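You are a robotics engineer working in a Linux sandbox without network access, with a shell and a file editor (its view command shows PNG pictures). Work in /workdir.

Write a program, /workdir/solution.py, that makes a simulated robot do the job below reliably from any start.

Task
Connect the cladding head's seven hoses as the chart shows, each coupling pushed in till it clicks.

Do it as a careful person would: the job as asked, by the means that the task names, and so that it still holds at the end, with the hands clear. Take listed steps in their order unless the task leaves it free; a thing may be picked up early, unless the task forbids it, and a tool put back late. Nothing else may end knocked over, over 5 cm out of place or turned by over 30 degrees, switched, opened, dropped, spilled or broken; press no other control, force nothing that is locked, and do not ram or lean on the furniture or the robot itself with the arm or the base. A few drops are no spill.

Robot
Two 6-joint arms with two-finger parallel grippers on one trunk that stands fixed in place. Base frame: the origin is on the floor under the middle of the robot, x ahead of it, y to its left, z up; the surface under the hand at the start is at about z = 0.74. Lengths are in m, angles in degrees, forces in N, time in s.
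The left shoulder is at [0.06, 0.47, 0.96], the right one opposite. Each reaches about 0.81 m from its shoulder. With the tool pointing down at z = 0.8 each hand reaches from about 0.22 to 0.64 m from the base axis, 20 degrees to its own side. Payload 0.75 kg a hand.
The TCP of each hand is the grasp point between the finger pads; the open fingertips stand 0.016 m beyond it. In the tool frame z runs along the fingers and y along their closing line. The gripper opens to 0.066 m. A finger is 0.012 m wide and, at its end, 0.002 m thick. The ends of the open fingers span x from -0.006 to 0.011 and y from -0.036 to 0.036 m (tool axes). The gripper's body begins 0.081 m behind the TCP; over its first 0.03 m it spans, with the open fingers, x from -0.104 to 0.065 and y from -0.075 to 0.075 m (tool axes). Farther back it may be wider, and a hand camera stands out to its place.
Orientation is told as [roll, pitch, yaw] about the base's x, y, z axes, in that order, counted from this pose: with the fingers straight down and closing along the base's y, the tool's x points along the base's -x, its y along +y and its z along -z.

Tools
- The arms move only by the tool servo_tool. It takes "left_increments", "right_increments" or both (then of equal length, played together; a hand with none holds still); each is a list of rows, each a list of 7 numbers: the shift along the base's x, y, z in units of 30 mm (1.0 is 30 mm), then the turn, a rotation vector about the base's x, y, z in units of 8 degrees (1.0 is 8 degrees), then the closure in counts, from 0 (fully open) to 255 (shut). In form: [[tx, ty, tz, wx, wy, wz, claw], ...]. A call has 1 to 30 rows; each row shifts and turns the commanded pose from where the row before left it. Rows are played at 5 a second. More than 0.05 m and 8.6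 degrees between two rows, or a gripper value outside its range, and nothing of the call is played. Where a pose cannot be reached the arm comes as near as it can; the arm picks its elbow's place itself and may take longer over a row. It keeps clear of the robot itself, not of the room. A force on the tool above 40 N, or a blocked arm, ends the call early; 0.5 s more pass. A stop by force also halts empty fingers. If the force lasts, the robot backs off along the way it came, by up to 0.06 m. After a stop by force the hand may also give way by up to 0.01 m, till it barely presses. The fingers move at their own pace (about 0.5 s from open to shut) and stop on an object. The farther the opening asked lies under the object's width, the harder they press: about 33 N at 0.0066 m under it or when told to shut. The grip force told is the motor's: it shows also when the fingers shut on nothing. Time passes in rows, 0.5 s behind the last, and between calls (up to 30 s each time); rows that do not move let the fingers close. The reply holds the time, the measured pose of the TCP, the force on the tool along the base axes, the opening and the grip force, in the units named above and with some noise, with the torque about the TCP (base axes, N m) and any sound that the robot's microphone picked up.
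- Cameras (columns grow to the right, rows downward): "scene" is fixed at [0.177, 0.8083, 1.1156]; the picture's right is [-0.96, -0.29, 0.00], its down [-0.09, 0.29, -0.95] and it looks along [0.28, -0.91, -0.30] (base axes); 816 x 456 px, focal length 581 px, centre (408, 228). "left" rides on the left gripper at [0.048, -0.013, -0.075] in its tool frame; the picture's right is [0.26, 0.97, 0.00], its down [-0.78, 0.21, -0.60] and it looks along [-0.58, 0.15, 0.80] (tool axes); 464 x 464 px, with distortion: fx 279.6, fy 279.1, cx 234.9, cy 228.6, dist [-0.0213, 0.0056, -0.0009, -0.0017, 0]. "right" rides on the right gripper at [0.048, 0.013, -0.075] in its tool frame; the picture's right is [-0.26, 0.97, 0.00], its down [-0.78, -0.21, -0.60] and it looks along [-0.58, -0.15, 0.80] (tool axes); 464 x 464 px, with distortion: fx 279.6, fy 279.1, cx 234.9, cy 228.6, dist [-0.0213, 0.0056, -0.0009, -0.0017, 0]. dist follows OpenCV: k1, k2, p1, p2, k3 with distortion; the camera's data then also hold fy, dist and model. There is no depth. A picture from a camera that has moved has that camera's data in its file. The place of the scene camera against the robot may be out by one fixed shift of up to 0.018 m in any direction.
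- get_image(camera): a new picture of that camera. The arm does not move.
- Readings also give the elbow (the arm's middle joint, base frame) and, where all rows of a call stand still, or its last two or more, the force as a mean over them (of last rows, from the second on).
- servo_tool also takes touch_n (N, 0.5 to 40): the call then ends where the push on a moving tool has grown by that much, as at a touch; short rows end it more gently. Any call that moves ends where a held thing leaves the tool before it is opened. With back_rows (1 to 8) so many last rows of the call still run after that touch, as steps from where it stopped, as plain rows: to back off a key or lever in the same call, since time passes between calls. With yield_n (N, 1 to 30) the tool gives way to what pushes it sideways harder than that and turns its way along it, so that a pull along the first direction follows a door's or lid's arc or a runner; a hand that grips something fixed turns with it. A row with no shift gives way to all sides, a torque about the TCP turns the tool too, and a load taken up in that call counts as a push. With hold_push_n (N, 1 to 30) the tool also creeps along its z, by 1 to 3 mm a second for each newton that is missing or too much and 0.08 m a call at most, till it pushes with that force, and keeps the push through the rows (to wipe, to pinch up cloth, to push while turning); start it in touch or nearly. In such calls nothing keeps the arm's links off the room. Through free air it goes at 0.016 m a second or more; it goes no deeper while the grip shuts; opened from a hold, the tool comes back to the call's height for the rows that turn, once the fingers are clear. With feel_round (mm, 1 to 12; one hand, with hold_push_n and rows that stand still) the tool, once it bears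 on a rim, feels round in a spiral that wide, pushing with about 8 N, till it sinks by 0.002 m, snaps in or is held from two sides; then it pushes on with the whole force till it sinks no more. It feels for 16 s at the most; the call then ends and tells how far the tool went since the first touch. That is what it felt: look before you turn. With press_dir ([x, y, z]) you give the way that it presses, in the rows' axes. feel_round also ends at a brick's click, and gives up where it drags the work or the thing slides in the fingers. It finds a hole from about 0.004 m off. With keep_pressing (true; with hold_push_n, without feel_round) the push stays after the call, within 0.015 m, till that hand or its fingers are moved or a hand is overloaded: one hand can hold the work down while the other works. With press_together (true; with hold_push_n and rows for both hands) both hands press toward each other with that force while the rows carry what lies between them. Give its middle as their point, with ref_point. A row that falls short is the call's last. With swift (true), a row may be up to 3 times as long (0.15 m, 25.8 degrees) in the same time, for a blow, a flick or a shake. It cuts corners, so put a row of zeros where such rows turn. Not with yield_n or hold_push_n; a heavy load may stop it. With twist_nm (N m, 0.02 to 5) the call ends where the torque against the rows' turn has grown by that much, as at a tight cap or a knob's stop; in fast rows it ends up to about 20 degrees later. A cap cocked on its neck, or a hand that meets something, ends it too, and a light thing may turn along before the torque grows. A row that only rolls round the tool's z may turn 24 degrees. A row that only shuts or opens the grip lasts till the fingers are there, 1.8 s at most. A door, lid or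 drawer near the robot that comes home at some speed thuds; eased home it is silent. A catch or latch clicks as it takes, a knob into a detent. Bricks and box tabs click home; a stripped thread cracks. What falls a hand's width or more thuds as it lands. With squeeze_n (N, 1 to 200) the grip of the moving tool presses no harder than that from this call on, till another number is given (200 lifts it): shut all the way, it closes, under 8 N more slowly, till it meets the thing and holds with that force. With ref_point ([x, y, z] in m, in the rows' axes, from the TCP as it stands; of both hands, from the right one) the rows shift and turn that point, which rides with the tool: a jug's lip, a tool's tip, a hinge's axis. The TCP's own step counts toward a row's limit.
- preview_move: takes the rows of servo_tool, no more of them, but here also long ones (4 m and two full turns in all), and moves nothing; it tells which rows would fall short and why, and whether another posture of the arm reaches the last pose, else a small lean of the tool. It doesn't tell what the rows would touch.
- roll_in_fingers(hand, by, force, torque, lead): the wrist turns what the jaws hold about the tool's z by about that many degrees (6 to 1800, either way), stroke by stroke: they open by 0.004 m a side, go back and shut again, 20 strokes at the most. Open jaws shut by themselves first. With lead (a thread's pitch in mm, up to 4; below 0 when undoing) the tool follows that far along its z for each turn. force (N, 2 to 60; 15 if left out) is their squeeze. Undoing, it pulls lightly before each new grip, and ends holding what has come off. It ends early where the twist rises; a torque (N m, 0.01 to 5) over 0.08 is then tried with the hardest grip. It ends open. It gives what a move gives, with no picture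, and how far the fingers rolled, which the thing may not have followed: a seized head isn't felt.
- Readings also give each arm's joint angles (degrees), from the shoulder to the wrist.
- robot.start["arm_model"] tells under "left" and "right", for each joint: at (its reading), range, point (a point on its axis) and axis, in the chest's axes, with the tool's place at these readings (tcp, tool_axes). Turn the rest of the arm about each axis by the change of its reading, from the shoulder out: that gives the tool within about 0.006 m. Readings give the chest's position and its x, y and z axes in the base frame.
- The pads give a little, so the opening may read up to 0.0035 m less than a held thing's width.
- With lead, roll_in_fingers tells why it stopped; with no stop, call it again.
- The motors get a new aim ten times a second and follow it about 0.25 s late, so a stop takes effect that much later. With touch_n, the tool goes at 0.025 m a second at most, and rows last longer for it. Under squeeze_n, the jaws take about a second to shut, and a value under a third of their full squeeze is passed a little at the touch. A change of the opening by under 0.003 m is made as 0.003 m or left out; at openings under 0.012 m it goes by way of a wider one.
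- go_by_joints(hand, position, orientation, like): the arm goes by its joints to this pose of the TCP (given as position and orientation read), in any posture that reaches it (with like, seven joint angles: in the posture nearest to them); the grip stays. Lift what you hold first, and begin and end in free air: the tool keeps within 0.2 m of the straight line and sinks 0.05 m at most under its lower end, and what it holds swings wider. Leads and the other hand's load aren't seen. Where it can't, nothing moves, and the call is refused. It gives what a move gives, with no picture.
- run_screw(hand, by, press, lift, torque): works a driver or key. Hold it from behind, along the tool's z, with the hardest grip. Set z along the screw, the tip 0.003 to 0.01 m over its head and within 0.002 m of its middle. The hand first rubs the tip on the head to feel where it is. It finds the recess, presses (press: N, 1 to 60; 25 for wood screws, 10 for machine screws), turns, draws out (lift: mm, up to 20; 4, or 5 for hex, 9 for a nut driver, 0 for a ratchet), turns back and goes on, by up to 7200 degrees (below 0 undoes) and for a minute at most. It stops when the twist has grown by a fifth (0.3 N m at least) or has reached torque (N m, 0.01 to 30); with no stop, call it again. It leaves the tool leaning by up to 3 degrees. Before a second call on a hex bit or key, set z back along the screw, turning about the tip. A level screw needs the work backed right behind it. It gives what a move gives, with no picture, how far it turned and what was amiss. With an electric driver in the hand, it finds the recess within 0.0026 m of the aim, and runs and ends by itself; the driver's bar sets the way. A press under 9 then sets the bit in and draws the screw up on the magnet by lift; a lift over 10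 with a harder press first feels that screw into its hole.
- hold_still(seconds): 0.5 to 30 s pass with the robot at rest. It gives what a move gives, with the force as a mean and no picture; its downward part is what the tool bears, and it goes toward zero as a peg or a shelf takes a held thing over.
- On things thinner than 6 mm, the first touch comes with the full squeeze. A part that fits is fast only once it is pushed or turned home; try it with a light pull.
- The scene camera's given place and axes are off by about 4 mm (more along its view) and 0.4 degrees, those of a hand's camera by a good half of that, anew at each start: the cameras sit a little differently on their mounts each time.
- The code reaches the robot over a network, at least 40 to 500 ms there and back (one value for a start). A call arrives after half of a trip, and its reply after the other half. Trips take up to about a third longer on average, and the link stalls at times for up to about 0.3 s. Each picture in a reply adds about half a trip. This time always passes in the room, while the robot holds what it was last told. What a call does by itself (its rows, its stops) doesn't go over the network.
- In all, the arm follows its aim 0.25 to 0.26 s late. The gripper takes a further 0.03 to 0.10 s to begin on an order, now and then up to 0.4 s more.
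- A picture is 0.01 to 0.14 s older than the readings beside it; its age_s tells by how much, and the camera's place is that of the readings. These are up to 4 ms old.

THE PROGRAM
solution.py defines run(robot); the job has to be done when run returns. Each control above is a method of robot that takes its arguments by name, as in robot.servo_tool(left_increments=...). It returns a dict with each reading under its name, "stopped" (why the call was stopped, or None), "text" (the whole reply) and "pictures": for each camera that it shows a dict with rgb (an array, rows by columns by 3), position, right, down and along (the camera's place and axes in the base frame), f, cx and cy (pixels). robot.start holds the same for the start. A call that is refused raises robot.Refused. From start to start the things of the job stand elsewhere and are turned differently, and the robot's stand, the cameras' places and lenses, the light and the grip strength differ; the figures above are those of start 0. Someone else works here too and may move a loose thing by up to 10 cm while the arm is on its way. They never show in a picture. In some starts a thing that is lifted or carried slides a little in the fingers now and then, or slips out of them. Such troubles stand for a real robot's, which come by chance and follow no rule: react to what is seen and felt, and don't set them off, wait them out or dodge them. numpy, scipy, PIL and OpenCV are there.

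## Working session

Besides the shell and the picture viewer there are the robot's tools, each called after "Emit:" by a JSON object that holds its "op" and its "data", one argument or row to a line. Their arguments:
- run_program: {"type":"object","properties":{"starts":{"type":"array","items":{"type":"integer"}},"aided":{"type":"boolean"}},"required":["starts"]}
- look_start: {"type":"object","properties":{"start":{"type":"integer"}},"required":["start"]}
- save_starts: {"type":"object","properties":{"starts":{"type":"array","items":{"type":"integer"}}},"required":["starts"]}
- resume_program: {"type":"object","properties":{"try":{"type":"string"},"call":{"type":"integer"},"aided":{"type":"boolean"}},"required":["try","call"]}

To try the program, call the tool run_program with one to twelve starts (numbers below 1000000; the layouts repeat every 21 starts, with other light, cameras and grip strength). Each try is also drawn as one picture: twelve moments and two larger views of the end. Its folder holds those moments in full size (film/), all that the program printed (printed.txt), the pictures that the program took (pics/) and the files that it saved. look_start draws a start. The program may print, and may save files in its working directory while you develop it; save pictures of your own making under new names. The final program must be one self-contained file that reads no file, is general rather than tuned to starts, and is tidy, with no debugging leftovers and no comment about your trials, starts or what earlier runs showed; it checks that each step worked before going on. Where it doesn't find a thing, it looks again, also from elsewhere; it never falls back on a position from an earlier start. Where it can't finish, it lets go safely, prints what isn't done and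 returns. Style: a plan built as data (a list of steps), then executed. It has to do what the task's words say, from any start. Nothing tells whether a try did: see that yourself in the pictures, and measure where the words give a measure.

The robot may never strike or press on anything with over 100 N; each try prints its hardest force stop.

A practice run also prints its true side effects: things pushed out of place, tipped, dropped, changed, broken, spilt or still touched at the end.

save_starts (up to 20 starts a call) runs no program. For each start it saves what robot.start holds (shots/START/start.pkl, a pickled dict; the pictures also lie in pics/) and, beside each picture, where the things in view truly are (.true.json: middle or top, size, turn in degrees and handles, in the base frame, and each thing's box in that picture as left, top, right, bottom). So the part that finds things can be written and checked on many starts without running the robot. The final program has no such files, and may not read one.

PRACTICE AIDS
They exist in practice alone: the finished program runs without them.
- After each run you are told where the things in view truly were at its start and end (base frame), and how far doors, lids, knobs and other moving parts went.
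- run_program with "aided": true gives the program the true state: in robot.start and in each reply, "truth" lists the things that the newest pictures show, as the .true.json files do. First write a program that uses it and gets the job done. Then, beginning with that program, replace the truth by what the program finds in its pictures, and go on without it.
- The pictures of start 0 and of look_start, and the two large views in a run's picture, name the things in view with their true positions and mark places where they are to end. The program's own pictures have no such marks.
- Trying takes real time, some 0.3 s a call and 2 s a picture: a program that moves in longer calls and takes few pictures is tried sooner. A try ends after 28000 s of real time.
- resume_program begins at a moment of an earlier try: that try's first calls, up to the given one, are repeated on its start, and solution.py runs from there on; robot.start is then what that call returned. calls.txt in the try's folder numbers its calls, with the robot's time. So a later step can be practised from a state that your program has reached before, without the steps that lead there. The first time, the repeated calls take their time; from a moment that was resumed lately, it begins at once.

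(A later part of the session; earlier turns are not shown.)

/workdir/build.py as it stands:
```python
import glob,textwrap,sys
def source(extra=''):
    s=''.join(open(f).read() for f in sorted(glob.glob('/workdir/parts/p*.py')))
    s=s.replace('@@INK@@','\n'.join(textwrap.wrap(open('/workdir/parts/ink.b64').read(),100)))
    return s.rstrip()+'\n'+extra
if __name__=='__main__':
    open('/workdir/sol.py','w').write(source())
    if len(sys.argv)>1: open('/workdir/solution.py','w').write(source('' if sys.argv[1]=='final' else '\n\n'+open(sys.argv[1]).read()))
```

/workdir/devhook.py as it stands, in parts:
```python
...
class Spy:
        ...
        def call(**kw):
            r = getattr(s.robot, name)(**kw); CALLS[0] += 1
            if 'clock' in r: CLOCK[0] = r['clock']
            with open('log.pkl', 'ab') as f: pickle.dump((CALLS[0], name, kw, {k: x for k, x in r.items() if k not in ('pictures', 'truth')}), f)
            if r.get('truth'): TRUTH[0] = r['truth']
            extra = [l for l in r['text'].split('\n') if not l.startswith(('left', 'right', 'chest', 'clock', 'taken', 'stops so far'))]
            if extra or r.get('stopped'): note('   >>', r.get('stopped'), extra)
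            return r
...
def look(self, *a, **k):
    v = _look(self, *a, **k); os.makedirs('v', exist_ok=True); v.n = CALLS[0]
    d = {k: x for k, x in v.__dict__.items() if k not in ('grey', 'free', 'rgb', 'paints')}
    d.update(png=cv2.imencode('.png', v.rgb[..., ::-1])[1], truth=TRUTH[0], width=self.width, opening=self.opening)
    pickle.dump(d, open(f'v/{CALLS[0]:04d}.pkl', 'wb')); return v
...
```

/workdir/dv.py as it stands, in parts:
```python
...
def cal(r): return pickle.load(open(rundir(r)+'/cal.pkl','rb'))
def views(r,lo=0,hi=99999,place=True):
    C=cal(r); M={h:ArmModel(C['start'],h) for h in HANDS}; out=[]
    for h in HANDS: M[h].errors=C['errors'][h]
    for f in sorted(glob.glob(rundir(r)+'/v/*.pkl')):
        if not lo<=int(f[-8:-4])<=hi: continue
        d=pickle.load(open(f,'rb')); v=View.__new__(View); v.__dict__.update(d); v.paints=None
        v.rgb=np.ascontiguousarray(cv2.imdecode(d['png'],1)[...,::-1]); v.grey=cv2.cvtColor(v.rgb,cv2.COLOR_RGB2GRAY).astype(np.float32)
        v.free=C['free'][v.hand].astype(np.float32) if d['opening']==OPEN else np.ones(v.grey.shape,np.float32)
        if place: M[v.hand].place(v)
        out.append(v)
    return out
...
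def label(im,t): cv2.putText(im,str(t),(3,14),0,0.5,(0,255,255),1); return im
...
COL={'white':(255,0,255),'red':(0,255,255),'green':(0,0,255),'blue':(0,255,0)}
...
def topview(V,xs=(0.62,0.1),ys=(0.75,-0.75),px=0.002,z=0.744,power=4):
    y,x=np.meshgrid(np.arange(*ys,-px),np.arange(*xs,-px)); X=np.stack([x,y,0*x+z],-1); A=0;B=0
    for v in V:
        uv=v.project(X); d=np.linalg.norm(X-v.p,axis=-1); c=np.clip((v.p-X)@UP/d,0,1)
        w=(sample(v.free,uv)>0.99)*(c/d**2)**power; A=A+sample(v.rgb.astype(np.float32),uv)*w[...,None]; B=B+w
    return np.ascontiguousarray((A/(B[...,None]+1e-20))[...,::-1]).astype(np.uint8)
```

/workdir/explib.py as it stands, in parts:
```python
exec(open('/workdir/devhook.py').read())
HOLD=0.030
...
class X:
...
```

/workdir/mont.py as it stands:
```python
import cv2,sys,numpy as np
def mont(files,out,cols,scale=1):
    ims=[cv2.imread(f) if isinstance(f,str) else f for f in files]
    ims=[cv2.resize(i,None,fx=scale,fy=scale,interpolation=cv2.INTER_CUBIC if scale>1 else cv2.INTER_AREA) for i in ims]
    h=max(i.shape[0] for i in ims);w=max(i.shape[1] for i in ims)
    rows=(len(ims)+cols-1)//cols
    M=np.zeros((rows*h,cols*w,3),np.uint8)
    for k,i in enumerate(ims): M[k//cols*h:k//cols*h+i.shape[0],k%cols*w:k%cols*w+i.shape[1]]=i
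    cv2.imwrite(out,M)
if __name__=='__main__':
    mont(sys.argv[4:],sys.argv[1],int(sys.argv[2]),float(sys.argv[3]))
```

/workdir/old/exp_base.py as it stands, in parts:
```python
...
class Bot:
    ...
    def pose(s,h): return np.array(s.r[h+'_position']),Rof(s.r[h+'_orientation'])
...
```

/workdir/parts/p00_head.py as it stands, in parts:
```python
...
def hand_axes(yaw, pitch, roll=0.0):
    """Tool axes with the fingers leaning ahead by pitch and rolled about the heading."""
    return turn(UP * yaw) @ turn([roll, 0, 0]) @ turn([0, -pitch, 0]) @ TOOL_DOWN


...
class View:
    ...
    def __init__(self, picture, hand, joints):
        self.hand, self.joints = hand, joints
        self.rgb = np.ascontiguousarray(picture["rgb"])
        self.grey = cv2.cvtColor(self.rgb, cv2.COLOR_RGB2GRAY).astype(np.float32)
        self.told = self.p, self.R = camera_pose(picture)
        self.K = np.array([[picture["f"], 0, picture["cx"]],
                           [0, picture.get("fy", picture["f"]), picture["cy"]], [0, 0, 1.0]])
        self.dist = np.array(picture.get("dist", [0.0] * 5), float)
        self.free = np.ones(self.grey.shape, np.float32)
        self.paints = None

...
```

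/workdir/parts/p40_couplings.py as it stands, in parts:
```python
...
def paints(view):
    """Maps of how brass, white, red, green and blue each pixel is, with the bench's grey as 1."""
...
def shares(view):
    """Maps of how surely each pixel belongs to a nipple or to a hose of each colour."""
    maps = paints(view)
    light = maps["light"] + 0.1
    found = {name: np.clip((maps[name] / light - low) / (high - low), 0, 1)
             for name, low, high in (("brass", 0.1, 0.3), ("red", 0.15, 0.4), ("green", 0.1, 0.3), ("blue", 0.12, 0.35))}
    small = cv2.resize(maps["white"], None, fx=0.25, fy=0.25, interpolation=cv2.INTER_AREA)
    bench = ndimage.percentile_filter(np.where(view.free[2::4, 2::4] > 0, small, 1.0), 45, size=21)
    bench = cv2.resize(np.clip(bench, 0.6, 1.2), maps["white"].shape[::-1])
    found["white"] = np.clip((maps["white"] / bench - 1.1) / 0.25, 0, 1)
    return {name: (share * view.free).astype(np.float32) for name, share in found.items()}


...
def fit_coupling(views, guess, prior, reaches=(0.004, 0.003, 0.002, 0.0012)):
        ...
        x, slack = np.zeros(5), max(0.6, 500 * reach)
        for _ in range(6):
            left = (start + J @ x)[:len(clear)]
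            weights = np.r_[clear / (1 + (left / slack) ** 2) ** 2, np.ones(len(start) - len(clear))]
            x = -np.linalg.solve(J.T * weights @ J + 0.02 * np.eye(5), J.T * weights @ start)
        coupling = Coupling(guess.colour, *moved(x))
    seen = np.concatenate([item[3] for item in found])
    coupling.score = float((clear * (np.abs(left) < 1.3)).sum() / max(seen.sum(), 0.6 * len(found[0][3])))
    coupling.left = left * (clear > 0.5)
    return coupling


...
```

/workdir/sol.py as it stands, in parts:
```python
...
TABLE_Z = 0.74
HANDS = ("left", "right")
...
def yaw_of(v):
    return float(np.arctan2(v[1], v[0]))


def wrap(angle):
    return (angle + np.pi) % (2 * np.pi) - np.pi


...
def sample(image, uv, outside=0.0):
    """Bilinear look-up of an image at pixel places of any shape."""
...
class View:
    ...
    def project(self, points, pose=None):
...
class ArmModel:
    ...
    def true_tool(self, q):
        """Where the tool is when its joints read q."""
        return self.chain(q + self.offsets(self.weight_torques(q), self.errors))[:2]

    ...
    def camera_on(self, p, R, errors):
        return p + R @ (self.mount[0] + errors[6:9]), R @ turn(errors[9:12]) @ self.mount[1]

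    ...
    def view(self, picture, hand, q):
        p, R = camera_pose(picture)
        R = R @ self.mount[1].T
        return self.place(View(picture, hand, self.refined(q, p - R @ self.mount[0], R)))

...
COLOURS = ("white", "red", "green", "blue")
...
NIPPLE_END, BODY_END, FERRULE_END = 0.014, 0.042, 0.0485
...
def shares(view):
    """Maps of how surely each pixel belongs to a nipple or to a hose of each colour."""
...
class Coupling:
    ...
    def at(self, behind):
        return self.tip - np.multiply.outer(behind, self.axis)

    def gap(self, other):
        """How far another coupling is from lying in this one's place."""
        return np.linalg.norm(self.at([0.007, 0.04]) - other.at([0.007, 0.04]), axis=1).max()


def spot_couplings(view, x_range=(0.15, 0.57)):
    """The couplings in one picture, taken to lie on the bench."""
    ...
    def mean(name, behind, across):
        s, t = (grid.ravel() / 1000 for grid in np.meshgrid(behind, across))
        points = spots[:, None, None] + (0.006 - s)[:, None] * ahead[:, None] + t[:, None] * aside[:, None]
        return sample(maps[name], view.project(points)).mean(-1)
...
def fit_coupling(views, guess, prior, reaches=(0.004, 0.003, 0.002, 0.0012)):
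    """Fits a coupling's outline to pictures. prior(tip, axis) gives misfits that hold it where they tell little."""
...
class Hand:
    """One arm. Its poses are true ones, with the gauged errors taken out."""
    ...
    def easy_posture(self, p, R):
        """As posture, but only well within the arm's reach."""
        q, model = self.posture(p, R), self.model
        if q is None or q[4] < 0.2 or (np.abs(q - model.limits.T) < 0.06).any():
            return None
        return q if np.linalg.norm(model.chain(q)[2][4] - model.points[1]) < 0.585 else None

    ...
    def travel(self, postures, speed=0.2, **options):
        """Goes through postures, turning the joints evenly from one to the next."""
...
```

```bash
cd /workdir
python3 - <<'E'
s=open('/workdir/parts/p40_couplings.py').read()
s=s.replace('''    maps = paints(view)
    light = maps["light"] + 0.1
    found = {name: np.clip((maps[name] / light - low) / (high - low), 0, 1)
             for name, low, high in (("brass", 0.1, 0.3), ("red", 0.15, 0.4), ("green", 0.1, 0.3), ("blue", 0.12, 0.35))}
    small = cv2.resize(maps["white"], None, fx=0.25, fy=0.25, interpolation=cv2.INTER_AREA)
    bench = ndimage.percentile_filter(np.where(view.free[2::4, 2::4] > 0, small, 1.0), 45, size=21)
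    bench = cv2.resize(np.clip(bench, 0.6, 1.2), maps["white"].shape[::-1])
    found["white"] = np.clip((maps["white"] / bench - 1.1) / 0.25, 0, 1)
    return {name: (share * view.free).astype(np.float32) for name, share in found.items()}
''','''    if view.shares is None:
        maps = paints(view)
        light = maps["light"] + 0.1
        found = {name: np.clip((maps[name] / light - low) / (high - low), 0, 1) for name, low, high in
                 (("brass", 0.1, 0.3), ("red", 0.15, 0.4), ("green", 0.1, 0.3), ("blue", 0.12, 0.35))}
        small = cv2.resize(maps["white"], None, fx=0.25, fy=0.25, interpolation=cv2.INTER_AREA)
        bench = ndimage.percentile_filter(np.where(view.free[2::4, 2::4] > 0, small, 1.0), 45, size=21)
        bench = cv2.resize(np.clip(bench, 0.6, 1.2), maps["white"].shape[::-1])
        found["white"] = np.clip((maps["white"] / bench - 1.1) / 0.25, 0, 1)
        view.shares = {name: (share * view.free).astype(np.float32) for name, share in found.items()}
    return view.shares
''').replace("    coupling.left = left * (clear > 0.5)\n","")
open('/workdir/parts/p40_couplings.py','w').write(s)
s=open('/workdir/parts/p00_head.py').read()
s=s.replace("self.paints = None","self.paints = self.shares = None")
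open('/workdir/parts/p00_head.py','w').write(s)
s=open('/workdir/dv.py').read().replace("v.paints=None","v.paints=v.shares=None"); open('/workdir/dv.py','w').write(s)
s=open('/workdir/devhook.py').read().replace("'rgb', 'paints')","'rgb', 'paints', 'shares')"); open('/workdir/devhook.py','w').write(s)
E
cat > exp8.py <<'E'
exec(open('/workdir/explib.py').read())
def run(robot):
    x=X(robot)
    for name in ('right','left'):
        h=x.cell.call(name)
        for px,y,z,yaw,pitch in ((0.35,0.08,0.98,-10,-8),(0.36,0.26,0.98,0,-12),(0.36,0.44,0.98,0,-12)):
            h.travel([h.easy_posture(np.array([px,h.side*y,z]),hand_axes(np.radians(yaw)*h.side,np.radians(pitch)))],0.3); h.look()
E
python3 build.py exp8.py
```

```text
(no output)
```

Emit:
{"op": "run_program", "data": {
  "starts": [0,3,4,6,8,12]
}}

```text
start 0: the program ran to its end; ended at 64 s after 44 calls; force stops 0; side effects: none; picture: runs/013_start0/film.png
truly, at the start (base frame, m): white hose middle [0.355, 0.31, 0.744]; white hose coupling middle [0.48, 0.326, 0.747], turned -95.0 degrees; white hose coupling middle [0.475, 0.272, 0.747], turned -95.0 degrees; white hose middle [0.382, 0.116, 0.748]; white hose coupling middle [0.43, 0.228, 0.747], turned -33.0 degrees; white hose coupling middle [0.443, 0.222, 0.747], turned -21.0 degrees; white hose middle [0.331, 0.006, 0.744]; white hose coupling middle [0.45, -0.034, 0.747], turned -121.0 degrees; white hose coupling middle [0.423, -0.081, 0.747], turned -121.0 degrees; white hose middle [0.352, -0.303, 0.744]; white hose coupling middle [0.462, -0.249, 0.747], turned -70.0 degrees; white hose coupling middle [0.48, -0.299, 0.747], turned -70.0 degrees; blue hose middle [0.29, -0.142, 0.744]; blue hose coupling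 middle [0.415, -0.136, 0.747], turned -100.0 degrees; blue hose coupling middle [0.406, -0.189, 0.747], turned -100.0 degrees; red hose middle [0.274, -0.379, 0.744]
truly, at the end (base frame, m): white hose middle [0.355, 0.31, 0.744]; white hose coupling middle [0.48, 0.326, 0.747], turned -95.0 degrees; white hose coupling middle [0.475, 0.272, 0.747], turned -95.0 degrees; white hose middle [0.382, 0.116, 0.748]; white hose coupling middle [0.43, 0.228, 0.747], turned -33.0 degrees; white hose coupling middle [0.443, 0.222, 0.747], turned -21.0 degrees; white hose middle [0.331, 0.006, 0.744]; white hose coupling middle [0.45, -0.034, 0.747], turned -121.0 degrees; white hose coupling middle [0.423, -0.081, 0.747], turned -121.0 degrees; white hose middle [0.352, -0.303, 0.744]; white hose coupling middle [0.462, -0.249, 0.747], turned -70.0 degrees; white hose coupling middle [0.48, -0.299, 0.747], turned -70.0 degrees; blue hose middle [0.29, -0.142, 0.744]; blue hose coupling middle [0.415, -0.136, 0.747], turned -100.0 degrees; blue hose coupling middle [0.406, -0.189, 0.747], turned -100.0 degrees; red hose middle [0.274, -0.379, 0.744]

start 3: the program ran to its end; ended at 61 s after 44 calls; force stops 0; side effects: none; picture: runs/013_start3/film.png
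truly, at the start (base frame, m): white hose middle [0.372, 0.37, 0.744]; white hose coupling middle [0.467, 0.445, 0.747], turned -57.0 degrees; white hose coupling middle [0.497, 0.399, 0.747], turned -57.0 degrees; white hose middle [0.325, 0.282, 0.745]; white hose coupling middle [0.424, 0.359, 0.747], turned -62.0 degrees; white hose coupling middle [0.429, 0.339, 0.747], turned -46.0 degrees; white hose middle [0.307, 0.074, 0.744]; white hose coupling middle [0.424, 0.112, 0.747], turned -82.0 degrees; white hose coupling middle [0.426, 0.097, 0.747], turned -68.0 degrees; white hose middle [0.361, -0.063, 0.744]; white hose coupling middle [0.488, -0.084, 0.747], turned -117.0 degrees; white hose coupling middle [0.463, -0.132, 0.747], turned -118.0 degrees; blue hose middle [0.282, -0.033, 0.749]; blue hose coupling middle [0.4, -0.008, 0.747], turned 111.0 degrees; blue hose coupling middle [0.4, -0.035, 0.747], turned 79.0 degrees; red hose middle [0.278, -0.239, 0.744]
truly, at the end (base frame, m): white hose middle [0.372, 0.37, 0.744]; white hose coupling middle [0.467, 0.445, 0.747], turned -57.0 degrees; white hose coupling middle [0.497, 0.399, 0.747], turned -57.0 degrees; white hose middle [0.325, 0.282, 0.745]; white hose coupling middle [0.424, 0.359, 0.747], turned -62.0 degrees; white hose coupling middle [0.429, 0.339, 0.747], turned -46.0 degrees; white hose middle [0.307, 0.074, 0.744]; white hose coupling middle [0.424, 0.112, 0.747], turned -82.0 degrees; white hose coupling middle [0.426, 0.097, 0.747], turned -68.0 degrees; white hose middle [0.361, -0.063, 0.744]; white hose coupling middle [0.488, -0.084, 0.747], turned -117.0 degrees; white hose coupling middle [0.463, -0.132, 0.747], turned -118.0 degrees; blue hose middle [0.282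, -0.033, 0.749]; blue hose coupling middle [0.4, -0.008, 0.747], turned 111.0 degrees; blue hose coupling middle [0.4, -0.035, 0.747], turned 79.0 degrees; red hose middle [0.278, -0.239, 0.744]

start 4: the program ran to its end; ended at 58 s after 44 calls; force stops 0; side effects: none; picture: runs/013_start4/film.png
truly, at the start (base frame, m): white hose middle [0.289, 0.357, 0.744]; white hose coupling middle [0.415, 0.352, 0.747], turned -105.0 degrees; white hose coupling middle [0.401, 0.299, 0.747], turned -105.0 degrees; white hose middle [0.384, 0.165, 0.744]; white hose coupling middle [0.491, 0.232, 0.747], turned -70.0 degrees; white hose coupling middle [0.509, 0.181, 0.747], turned -70.0 degrees; white hose middle [0.339, -0.072, 0.748]; white hose coupling middle [0.464, -0.051, 0.747], turned 106.0 degrees; white hose coupling middle [0.453, -0.074, 0.749], turned 75.0 degrees; white hose middle [0.294, -0.164, 0.744]; white hose coupling middle [0.418, -0.18, 0.747], turned -110.0 degrees; white hose coupling middle [0.4, -0.231, 0.747], turned -110.0 degrees; blue hose middle [0.384, -0.161, 0.745]; blue hose coupling middle [0.506, -0.133, 0.747], turned -93.0 degrees; blue hose coupling middle [0.503, -0.187, 0.747], turned -93.0 degrees; red hose middle [0.371, -0.42, 0.744]
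truly, at the end (base frame, m): white hose middle [0.289, 0.357, 0.744]; white hose coupling middle [0.415, 0.352, 0.747], turned -105.0 degrees; white hose coupling middle [0.401, 0.299, 0.747], turned -105.0 degrees; white hose middle [0.384, 0.165, 0.744]; white hose middle [0.339, -0.072, 0.748]; white hose coupling middle [0.464, -0.051, 0.747], turned 106.0 degrees; white hose coupling middle [0.453, -0.074, 0.749], turned 75.0 degrees; white hose middle [0.294, -0.164, 0.744]; white hose coupling middle [0.418, -0.18, 0.747], turned -110.0 degrees; white hose coupling middle [0.4, -0.231, 0.747], turned -110.0 degrees; blue hose middle [0.384, -0.161, 0.745]; blue hose coupling middle [0.506, -0.133, 0.747], turned -93.0 degrees; blue hose coupling middle [0.503, -0.187, 0.747], turned -93.0 degrees; red hose middle [0.371, -0.42, 0.744]; red hose coupling middle [0.469, -0.34, 0.747], turned -63.0 degrees; red hose coupling middle [0.493, -0.388, 0.747], turned -63.0 degrees

start 6: the program ran to its end; ended at 71 s after 44 calls; force stops 0; side effects: none; picture: runs/013_start6/film.png
truly, at the start (base frame, m): white hose middle [0.272, 0.175, 0.746]; white hose coupling middle [0.385, 0.228, 0.747], turned -78.0 degrees; white hose coupling middle [0.4, 0.173, 0.747], turned -80.0 degrees; white hose middle [0.339, 0.214, 0.744]; white hose coupling middle [0.463, 0.235, 0.747], turned -93.0 degrees; white hose coupling middle [0.46, 0.183, 0.747], turned -93.0 degrees; white hose middle [0.34, -0.073, 0.744]; white hose coupling middle [0.461, -0.038, 0.747], turned -86.0 degrees; white hose coupling middle [0.464, -0.092, 0.747], turned -86.0 degrees; white hose middle [0.3, -0.272, 0.744]; white hose coupling middle [0.418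, -0.23, 0.747], turned -83.0 degrees; white hose coupling middle [0.425, -0.283, 0.747], turned -83.0 degrees; blue hose middle [0.389, -0.169, 0.744]; blue hose coupling middle [0.515, -0.167, 0.747], turned -102.0 degrees; blue hose coupling middle [0.504, -0.22, 0.747], turned -101.0 degrees; red hose middle [0.316, -0.348, 0.744]
truly, at the end (base frame, m): white hose middle [0.272, 0.175, 0.746]; white hose coupling middle [0.385, 0.228, 0.747], turned -78.0 degrees; white hose coupling middle [0.4, 0.173, 0.747], turned -80.0 degrees; white hose middle [0.339, 0.214, 0.744]; white hose coupling middle [0.463, 0.235, 0.747], turned -93.0 degrees; white hose coupling middle [0.46, 0.183, 0.747], turned -93.0 degrees; white hose middle [0.34, -0.073, 0.744]; white hose coupling middle [0.461, -0.038, 0.747], turned -86.0 degrees; white hose coupling middle [0.464, -0.092, 0.747], turned -86.0 degrees; white hose middle [0.3, -0.272, 0.744]; white hose coupling middle [0.418, -0.23, 0.747], turned -83.0 degrees; white hose coupling middle [0.425, -0.283, 0.747], turned -83.0 degrees; blue hose middle [0.389, -0.169, 0.744]; blue hose coupling middle [0.515, -0.167, 0.747], turned -102.0 degrees; blue hose coupling middle [0.504, -0.22, 0.747], turned -101.0 degrees; red hose middle [0.316, -0.348, 0.744]

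start 8: the program ran to its end; ended at 61 s after 44 calls; force stops 0; side effects: none; picture: runs/013_start8/film.png
truly, at the start (base frame, m): white hose middle [0.284, 0.338, 0.744]; white hose coupling middle [0.406, 0.366, 0.747], turned -90.0 degrees; white hose coupling middle [0.407, 0.312, 0.747], turned -90.0 degrees; white hose middle [0.361, 0.187, 0.744]; white hose coupling middle [0.479, 0.231, 0.747], turned -82.0 degrees; white hose coupling middle [0.487, 0.177, 0.747], turned -82.0 degrees; white hose middle [0.398, 0.075, 0.744]; white hose coupling middle [0.52, 0.043, 0.747], turned -117.0 degrees; white hose coupling middle [0.495, -0.005, 0.747], turned -117.0 degrees; white hose middle [0.315, -0.216, 0.745]; white hose coupling middle [0.444, -0.201, 0.747], turned -96.0 degrees; white hose coupling middle [0.428, -0.267, 0.747], turned -99.0 degrees; blue hose middle [0.352, -0.026, 0.744]; blue hose coupling middle [0.473, -0.059, 0.747], turned -118.0 degrees; blue hose coupling middle [0.449, -0.107, 0.747], turned -118.0 degrees; red hose middle [0.395, -0.233, 0.747]
truly, at the end (base frame, m): white hose middle [0.284, 0.338, 0.744]; white hose coupling middle [0.406, 0.366, 0.747], turned -90.0 degrees; white hose coupling middle [0.407, 0.312, 0.747], turned -90.0 degrees; white hose middle [0.361, 0.187, 0.744]; white hose coupling middle [0.479, 0.231, 0.747], turned -82.0 degrees; white hose coupling middle [0.487, 0.177, 0.747], turned -82.0 degrees; white hose middle [0.398, 0.075, 0.744]; white hose coupling middle [0.52, 0.043, 0.747], turned -117.0 degrees; white hose coupling middle [0.495, -0.005, 0.747], turned -117.0 degrees; white hose middle [0.315, -0.216, 0.745]; white hose coupling middle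 [0.444, -0.201, 0.747], turned -96.0 degrees; white hose coupling middle [0.428, -0.267, 0.747], turned -99.0 degrees; blue hose middle [0.352, -0.026, 0.744]; blue hose coupling middle [0.473, -0.059, 0.747], turned -118.0 degrees; blue hose coupling middle [0.449, -0.107, 0.747], turned -118.0 degrees; red hose middle [0.395, -0.233, 0.747]

start 12: the program ran to its end; ended at 69 s after 44 calls; force stops 0; side effects: none; picture: runs/013_start12/film.png
truly, at the start (base frame, m): white hose middle [0.27, 0.323, 0.744]; white hose coupling middle [0.396, 0.323, 0.747], turned -102.0 degrees; white hose coupling middle [0.385, 0.27, 0.747], turned -102.0 degrees; white hose middle [0.373, 0.246, 0.748]; white hose coupling middle [0.483, 0.299, 0.747], turned -73.0 degrees; white hose coupling middle [0.499, 0.247, 0.747], turned -73.0 degrees; white hose middle [0.342, -0.074, 0.744]; white hose coupling middle [0.429, 0.017, 0.747], turned -56.0 degrees; white hose coupling middle [0.459, -0.027, 0.747], turned -56.0 degrees; white hose middle [0.388, -0.199, 0.749]; white hose coupling middle [0.514, -0.178, 0.747], turned -93.0 degrees; white hose coupling middle [0.507, -0.245, 0.747], turned -96.0 degrees; blue hose middle [0.401, -0.186, 0.749]; blue hose coupling middle [0.486, -0.092, 0.747], turned -53.0 degrees; blue hose coupling middle [0.517, -0.138, 0.747], turned -56.0 degrees; red hose middle [0.317, -0.26, 0.747]
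truly, at the end (base frame, m): white hose middle [0.27, 0.323, 0.744]; white hose coupling middle [0.396, 0.323, 0.747], turned -102.0 degrees; white hose coupling middle [0.385, 0.27, 0.747], turned -102.0 degrees; white hose middle [0.373, 0.246, 0.748]; white hose coupling middle [0.483, 0.299, 0.747], turned -73.0 degrees; white hose coupling middle [0.499, 0.247, 0.747], turned -73.0 degrees; white hose middle [0.342, -0.074, 0.744]; white hose coupling middle [0.429, 0.017, 0.747], turned -56.0 degrees; white hose coupling middle [0.459, -0.027, 0.747], turned -56.0 degrees; white hose middle [0.388, -0.199, 0.749]; white hose coupling middle [0.514, -0.178, 0.747], turned -93.0 degrees; white hose coupling middle [0.507, -0.245, 0.747], turned -96.0 degrees; blue hose middle [0.401, -0.186, 0.749]; blue hose coupling middle [0.486, -0.092, 0.747], turned -53.0 degrees; blue hose coupling middle [0.517, -0.138, 0.747], turned -56.0 degrees; red hose middle [0.317, -0.26, 0.747]
```

```bash
cd /workdir && cat > parts/p45_bench.py <<'E'
# ---------------------------------------------------------------- the hoses on the bench

MAP_PIXEL = 0.0015
MAP_CORNER = np.array([0.14, -0.72])
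HOSE_STEP = 0.005
HOSE_STEPS = 100


def map_at(chart, points):
    return sample(chart, (points[..., 1::-1] - MAP_CORNER[::-1]) / MAP_PIXEL)


class Bench:
    """A map of the hoses and the loose couplings, from pictures taken above them."""

    def __init__(self, views):
        x, y = MAP_CORNER[:, None, None] + MAP_PIXEL * np.mgrid[:266, :960]
        grid = np.stack([x, y, np.full_like(x, TABLE_Z + 0.004)], -1)
        sums, total, sights = dict.fromkeys(COLOURS, 0.0), 1e-6, []
        for view in views:
            uv = view.project(grid)
            weight = (sample(view.free, uv) > 0.99) * (0.3 / np.linalg.norm(grid - view.p, axis=-1)) ** 14
            total = total + weight
            for colour in COLOURS:
                sums[colour] = sums[colour] + weight * sample(shares(view)[colour], uv)
            sights += [(found.score - np.linalg.norm(found.tip - view.p), found, view) for found in spot_couplings(view)]
        self.maps = {}
        for colour in COLOURS:
            share = (sums[colour] / total).astype(np.float32)
            wide = cv2.morphologyEx(share, cv2.MORPH_OPEN, np.ones((19, 19)))
            self.maps[colour] = cv2.GaussianBlur(share - wide, (0, 0), 0.9)
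        self.loose = []
        for _, found, view in sorted(sights, key=lambda sight: -sight[0]):
            if all(found.gap(known) > 0.011 for known in self.loose):
                found = fit_coupling([view], found, lying, reaches=(0.003, 0.002))
                if found.score > 0.3 and all(found.gap(known) > 0.008 for known in self.loose):
                    self.loose.append(found)

    def follow(self, coupling):
        """The likely ways of a coupling's hose: for each step their places, headings, costs and forerunners."""
        places, yaws, bends, costs = coupling.at([FERRULE_END])[:, :2], np.array([yaw_of(-coupling.axis)]), np.zeros(1), np.zeros(1)
        choices, steps = np.radians([-24, -16, -9, -4, 0, 4, 9, 16, 24]), []
        for _ in range(HOSE_STEPS):
            parents = np.repeat(np.arange(len(yaws)), len(choices))
            bend = np.tile(choices, len(yaws))
            yaws = yaws[parents] + bend
            places = places[parents] + HOSE_STEP * np.c_[np.cos(yaws), np.sin(yaws)]
            costs = (costs[parents] + 1 - np.minimum(map_at(self.maps[coupling.colour], places) / 0.8, 1)
                     + 2 * bend ** 2 + 4 * (bend - bends[parents]) ** 2)
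            order = np.argsort(costs)
            cells = np.round(np.c_[places / 0.002, yaws / 0.12][order]).astype(np.int64) @ [1 << 24, 1 << 12, 1]
            kept = order[np.sort(np.unique(cells, return_index=True)[1])[:700]]
            places, yaws, bends, costs = places[kept], yaws[kept], bend[kept], costs[kept]
            steps.append((places, yaws, costs, parents[kept]))
        return steps


def way_back(steps, step, index):
    path = []
    for places, _, _, parents in steps[step::-1]:
        path.append(places[index])
        index = parents[index]
    return np.array(path[::-1])


E
python3 build.py && cat >> dv.py <<'E'
def topix(P,xs=(0.62,0.1),ys=(0.75,-0.75),px=0.002): P=np.atleast_2d(P); return np.round(np.c_[(ys[0]-P[:,1])/px,(xs[0]-P[:,0])/px]*16).astype(np.int32)
E
cat > t_b.py <<'E'
from dv import *
import time
ims=[]
for s in (0,3,4,6,8,12):
    V=views(f'013_start{s}',31); t=time.time(); B=Bench(V); t1=time.time()-t
    kw=dict(xs=(0.58,0.16),ys=(0.58,-0.58),px=0.0015); im=topview(V,**kw); out=[]; t=time.time()
    for c in B.loose:
        cv2.polylines(im,[topix(c.at([0,0.048]),**kw)],False,COL[c.colour],1,cv2.LINE_AA,4)
        S=B.follow(c); best=[]
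        for o in B.loose:
            if o is c or o.colour!=c.colour: continue
            R=[]
            for k,(P,Y,C,_) in enumerate(S):
                m=C+(np.linalg.norm(P-o.at(FERRULE_END)[:2],axis=1)/0.003)**2+(wrap(Y-yaw_of(o.axis))/0.25)**2; R.append((m.min(),k,m.argmin()))
            best.append(min(R[50:]))
        best.sort()
        if best:
            out.append(f'{c.colour[0]}{best[0][1]+1}:{best[0][0]:.0f}'+(f'/{best[1][0]:.0f}' if len(best)>1 else ''))
            cv2.polylines(im,[topix(way_back(S,*best[0][1:]),**kw)],False,(0,0,0),1,cv2.LINE_AA,4)
    print(s,len(B.loose),round(t1,1),round(time.time()-t,1),*out); ims.append(label(im,s))
mont(ims,'tmp/a.png',2)
E
python3 t_b.py
```

```text
0 14 1.1 2.0 w79:4/5 r51:3596 w79:4/7 b51:5146 r76:12 g80:5 b51:4497 w79:2/1309 w79:3/4264 w79:2/347 g79:5 w79:5/6 w79:3/2333 w99:4/5
3 15 1.0 2.3 b51:5425 b51:5391 r51:5059 r51:4123 w51:4114/8633 g79:4 w79:4/5 w79:2/4 w79:2/5 w79:10/1207 w79:10/2884 w51:5382/7465 g79:3 w62:3/5 w87:15/43
4 15 1.0 2.2 w75:17/20 w79:2/644 w79:2/94 g78:2 w79:4/6 w73:7/7 g79:1 w79:2/2349 w79:4/663 r79:2 r79:2 w79:2/893 b78:2/263 b79:2/61 b100:28/300
6 14 1.1 2.0 w77:13/2150 w77:12/1305 r78:2 w79:2/3224 w63:3/6 r78:2 g79:2 w79:2/3 w79:2/14 w79:2/1487 g79:2 w51:6150/6321 b79:1 b79:2
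8 14 1.0 2.0 w79:16/3673 w77:13/882 w79:16/6913 b79:2 g51:5369 b79:2 g51:4640 w72:9/10 r78:5 w51:4880/11367 w79:2/648 w79:2/794 w53:9/11 r78:5
12 14 1.0 2.0 g79:5 w79:1/1074 w74:4416/6014 w59:2/158 r79:4 w79:2/2593 g79:5 b78:9 r79:5 w59:2/3 w79:4/355 b78:9 w79:11/2895 w79:11/1330
```

View /workdir/tmp/a.png

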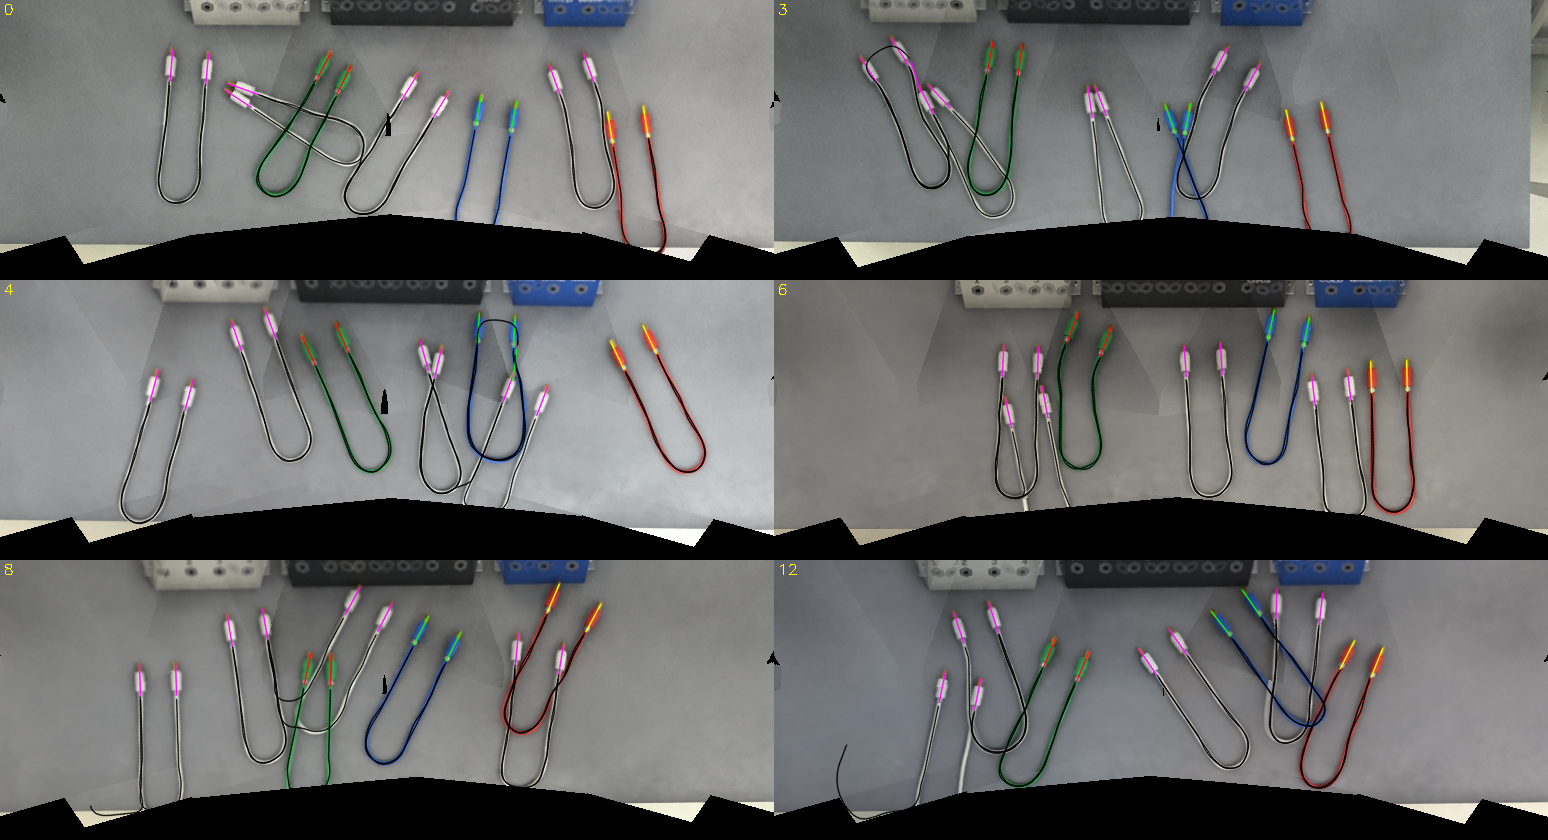

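```bash
cd /workdir && cat > t_s.py <<'E'
from dv import *
class R_: pass
C=cal('013_start0'); V=views('013_start0',31); rb=R_(); rb.start=C['start']; H={h:Hand(rb,h) for h in HANDS}
proto={v.hand:v for v in V}
x,y=np.mgrid[0.19:0.54:0.01,-0.6:0.6:0.01]; G=np.stack([x,y,0*x+0.744],-1)
def cover(st):
    best=0*x
    for name,h in H.items():
        for px,py,z,yaw,pitch in st:
            q=h.easy_posture(np.array([px,h.side*py,z]),hand_axes(np.radians(yaw)*h.side,np.radians(pitch)))
            if q is None: print('no',px,py); continue
            v=proto[name]; pose=h.model.camera_on(*h.model.true_tool(q),h.model.errors); d=np.linalg.norm(G-pose[0],axis=-1)
            free=cv2.erode(v.free,np.ones((15,15)),borderValue=0)
            best=np.maximum(best,(sample(free,v.project(G,pose))>0.99)*(pose[0][2]-0.744)/d**2)
    return best
for st in ([(0.35,0.08,0.98,-10,-8),(0.36,0.26,0.98,0,-12),(0.36,0.44,0.98,0,-12)],
           [(0.30,0.05,0.98,0,-10),(0.34,0.23,0.98,0,-16),(0.35,0.42,0.98,0,-16)],
           [(0.28,0.04,0.98,0,-12),(0.33,0.22,0.98,0,-18),(0.34,0.41,0.98,0,-18)],
           [(0.27,0.05,0.97,0,-12),(0.33,0.22,0.97,0,-18),(0.33,0.40,0.97,0,-18)]):
    b=cover(st); print((b==0).mean().round(3),np.percentile(b,[2,10,50]).round(2))
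for r in b[::-3]: print(''.join(' .:-=+*#%@'[min(9,int(v*3))] for v in r[::-1]))
E
python3 t_s.py
```

```text
0.144 [0.   0.   2.68]
0.031 [0.   2.11 2.7 ]
0.029 [0.   2.08 2.69]
0.039 [0.   2.02 2.73]
=++++++++++*************************************+++++++++++++++++++++++*************************************++++++++++==
++++++******************************************++++++++++++++++++++++++*****************************************+++++++
  +********####################################+***********************+####################################********++  
    ***#########%%%%%%%%%#########%%%%%%%%%###***************************##%%%%%%%%%%########%%%%%%%%%%#########*****   
     ######%%%%%%%%%%%%%%%%##%%%%%%%%%%%%%%%%**#########################**%%%%%%%%%%%%%%%%##%%%%%%%%%%%%%%%%######*     
       ##%%%%%%%%@@@@@@@%%#%%%%%%%%@@@@@@@%%##########%%%%###%%%%%#########%@@@@@@@@%%%%%%%%#%@@@@@@@@%%%%%%%%###       
     ===%%%%%%@@@@@@@@@@@@%%%%%%@@@@@@@@@@@@###%%%%%%%%%%%%%%%%%%%%%%%%%####@@@@@@@@@@@%%%%%%%@@@@@@@@@@@%%%%%%%        
**#####%%%%%%@@@@@@@@@@@@@@@@%%@@@@@@@@@@@@@@@@%%%%%%@@@@@@%@@@@@@%%%%%%@@@@@@@@@@@@@@@@%%@@@@@@@@@@@@@@@@%%%%%%#   #***
**#####%%%%%%@@@@@@@@@@@@@@@@%%@@@@@@@@@@@@@@@@%%@@@@@@@@@@@@@@@@@@@@@%%@@@@@@@@@@@@@@@@%%@@@@@@@@@@@@@@@@%%%%%%#####***
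**#####%%%%%%%@@@@@@@@@@@@@%%%%%@@@@@@@@@@@@@%%@@@@@@@@@@@@@@@@@@@@@@@@@%%@@@@@@@@@@@@@%%%%%@@@@@@@@@@@@@%%%%%%######***
***######%%%%%%%%%@@@@@%%%%%%%%%%%%%@@@@@%%%%%%@@@@@@@@@@@@@@@@@@@@@@@@@%%%%%%@@@@@%%%%%%%%%%%%%@@@@@%%%%%%%%%######****
*****#######%%%%%%%%%%%#######%%%%%%%%%%%#%%%%%%@@@@@@@@@@@@@@@@@@@@@@@%%%%%%#%%%%%%%%%%%#######%%%%%%%%%%%#######******
```

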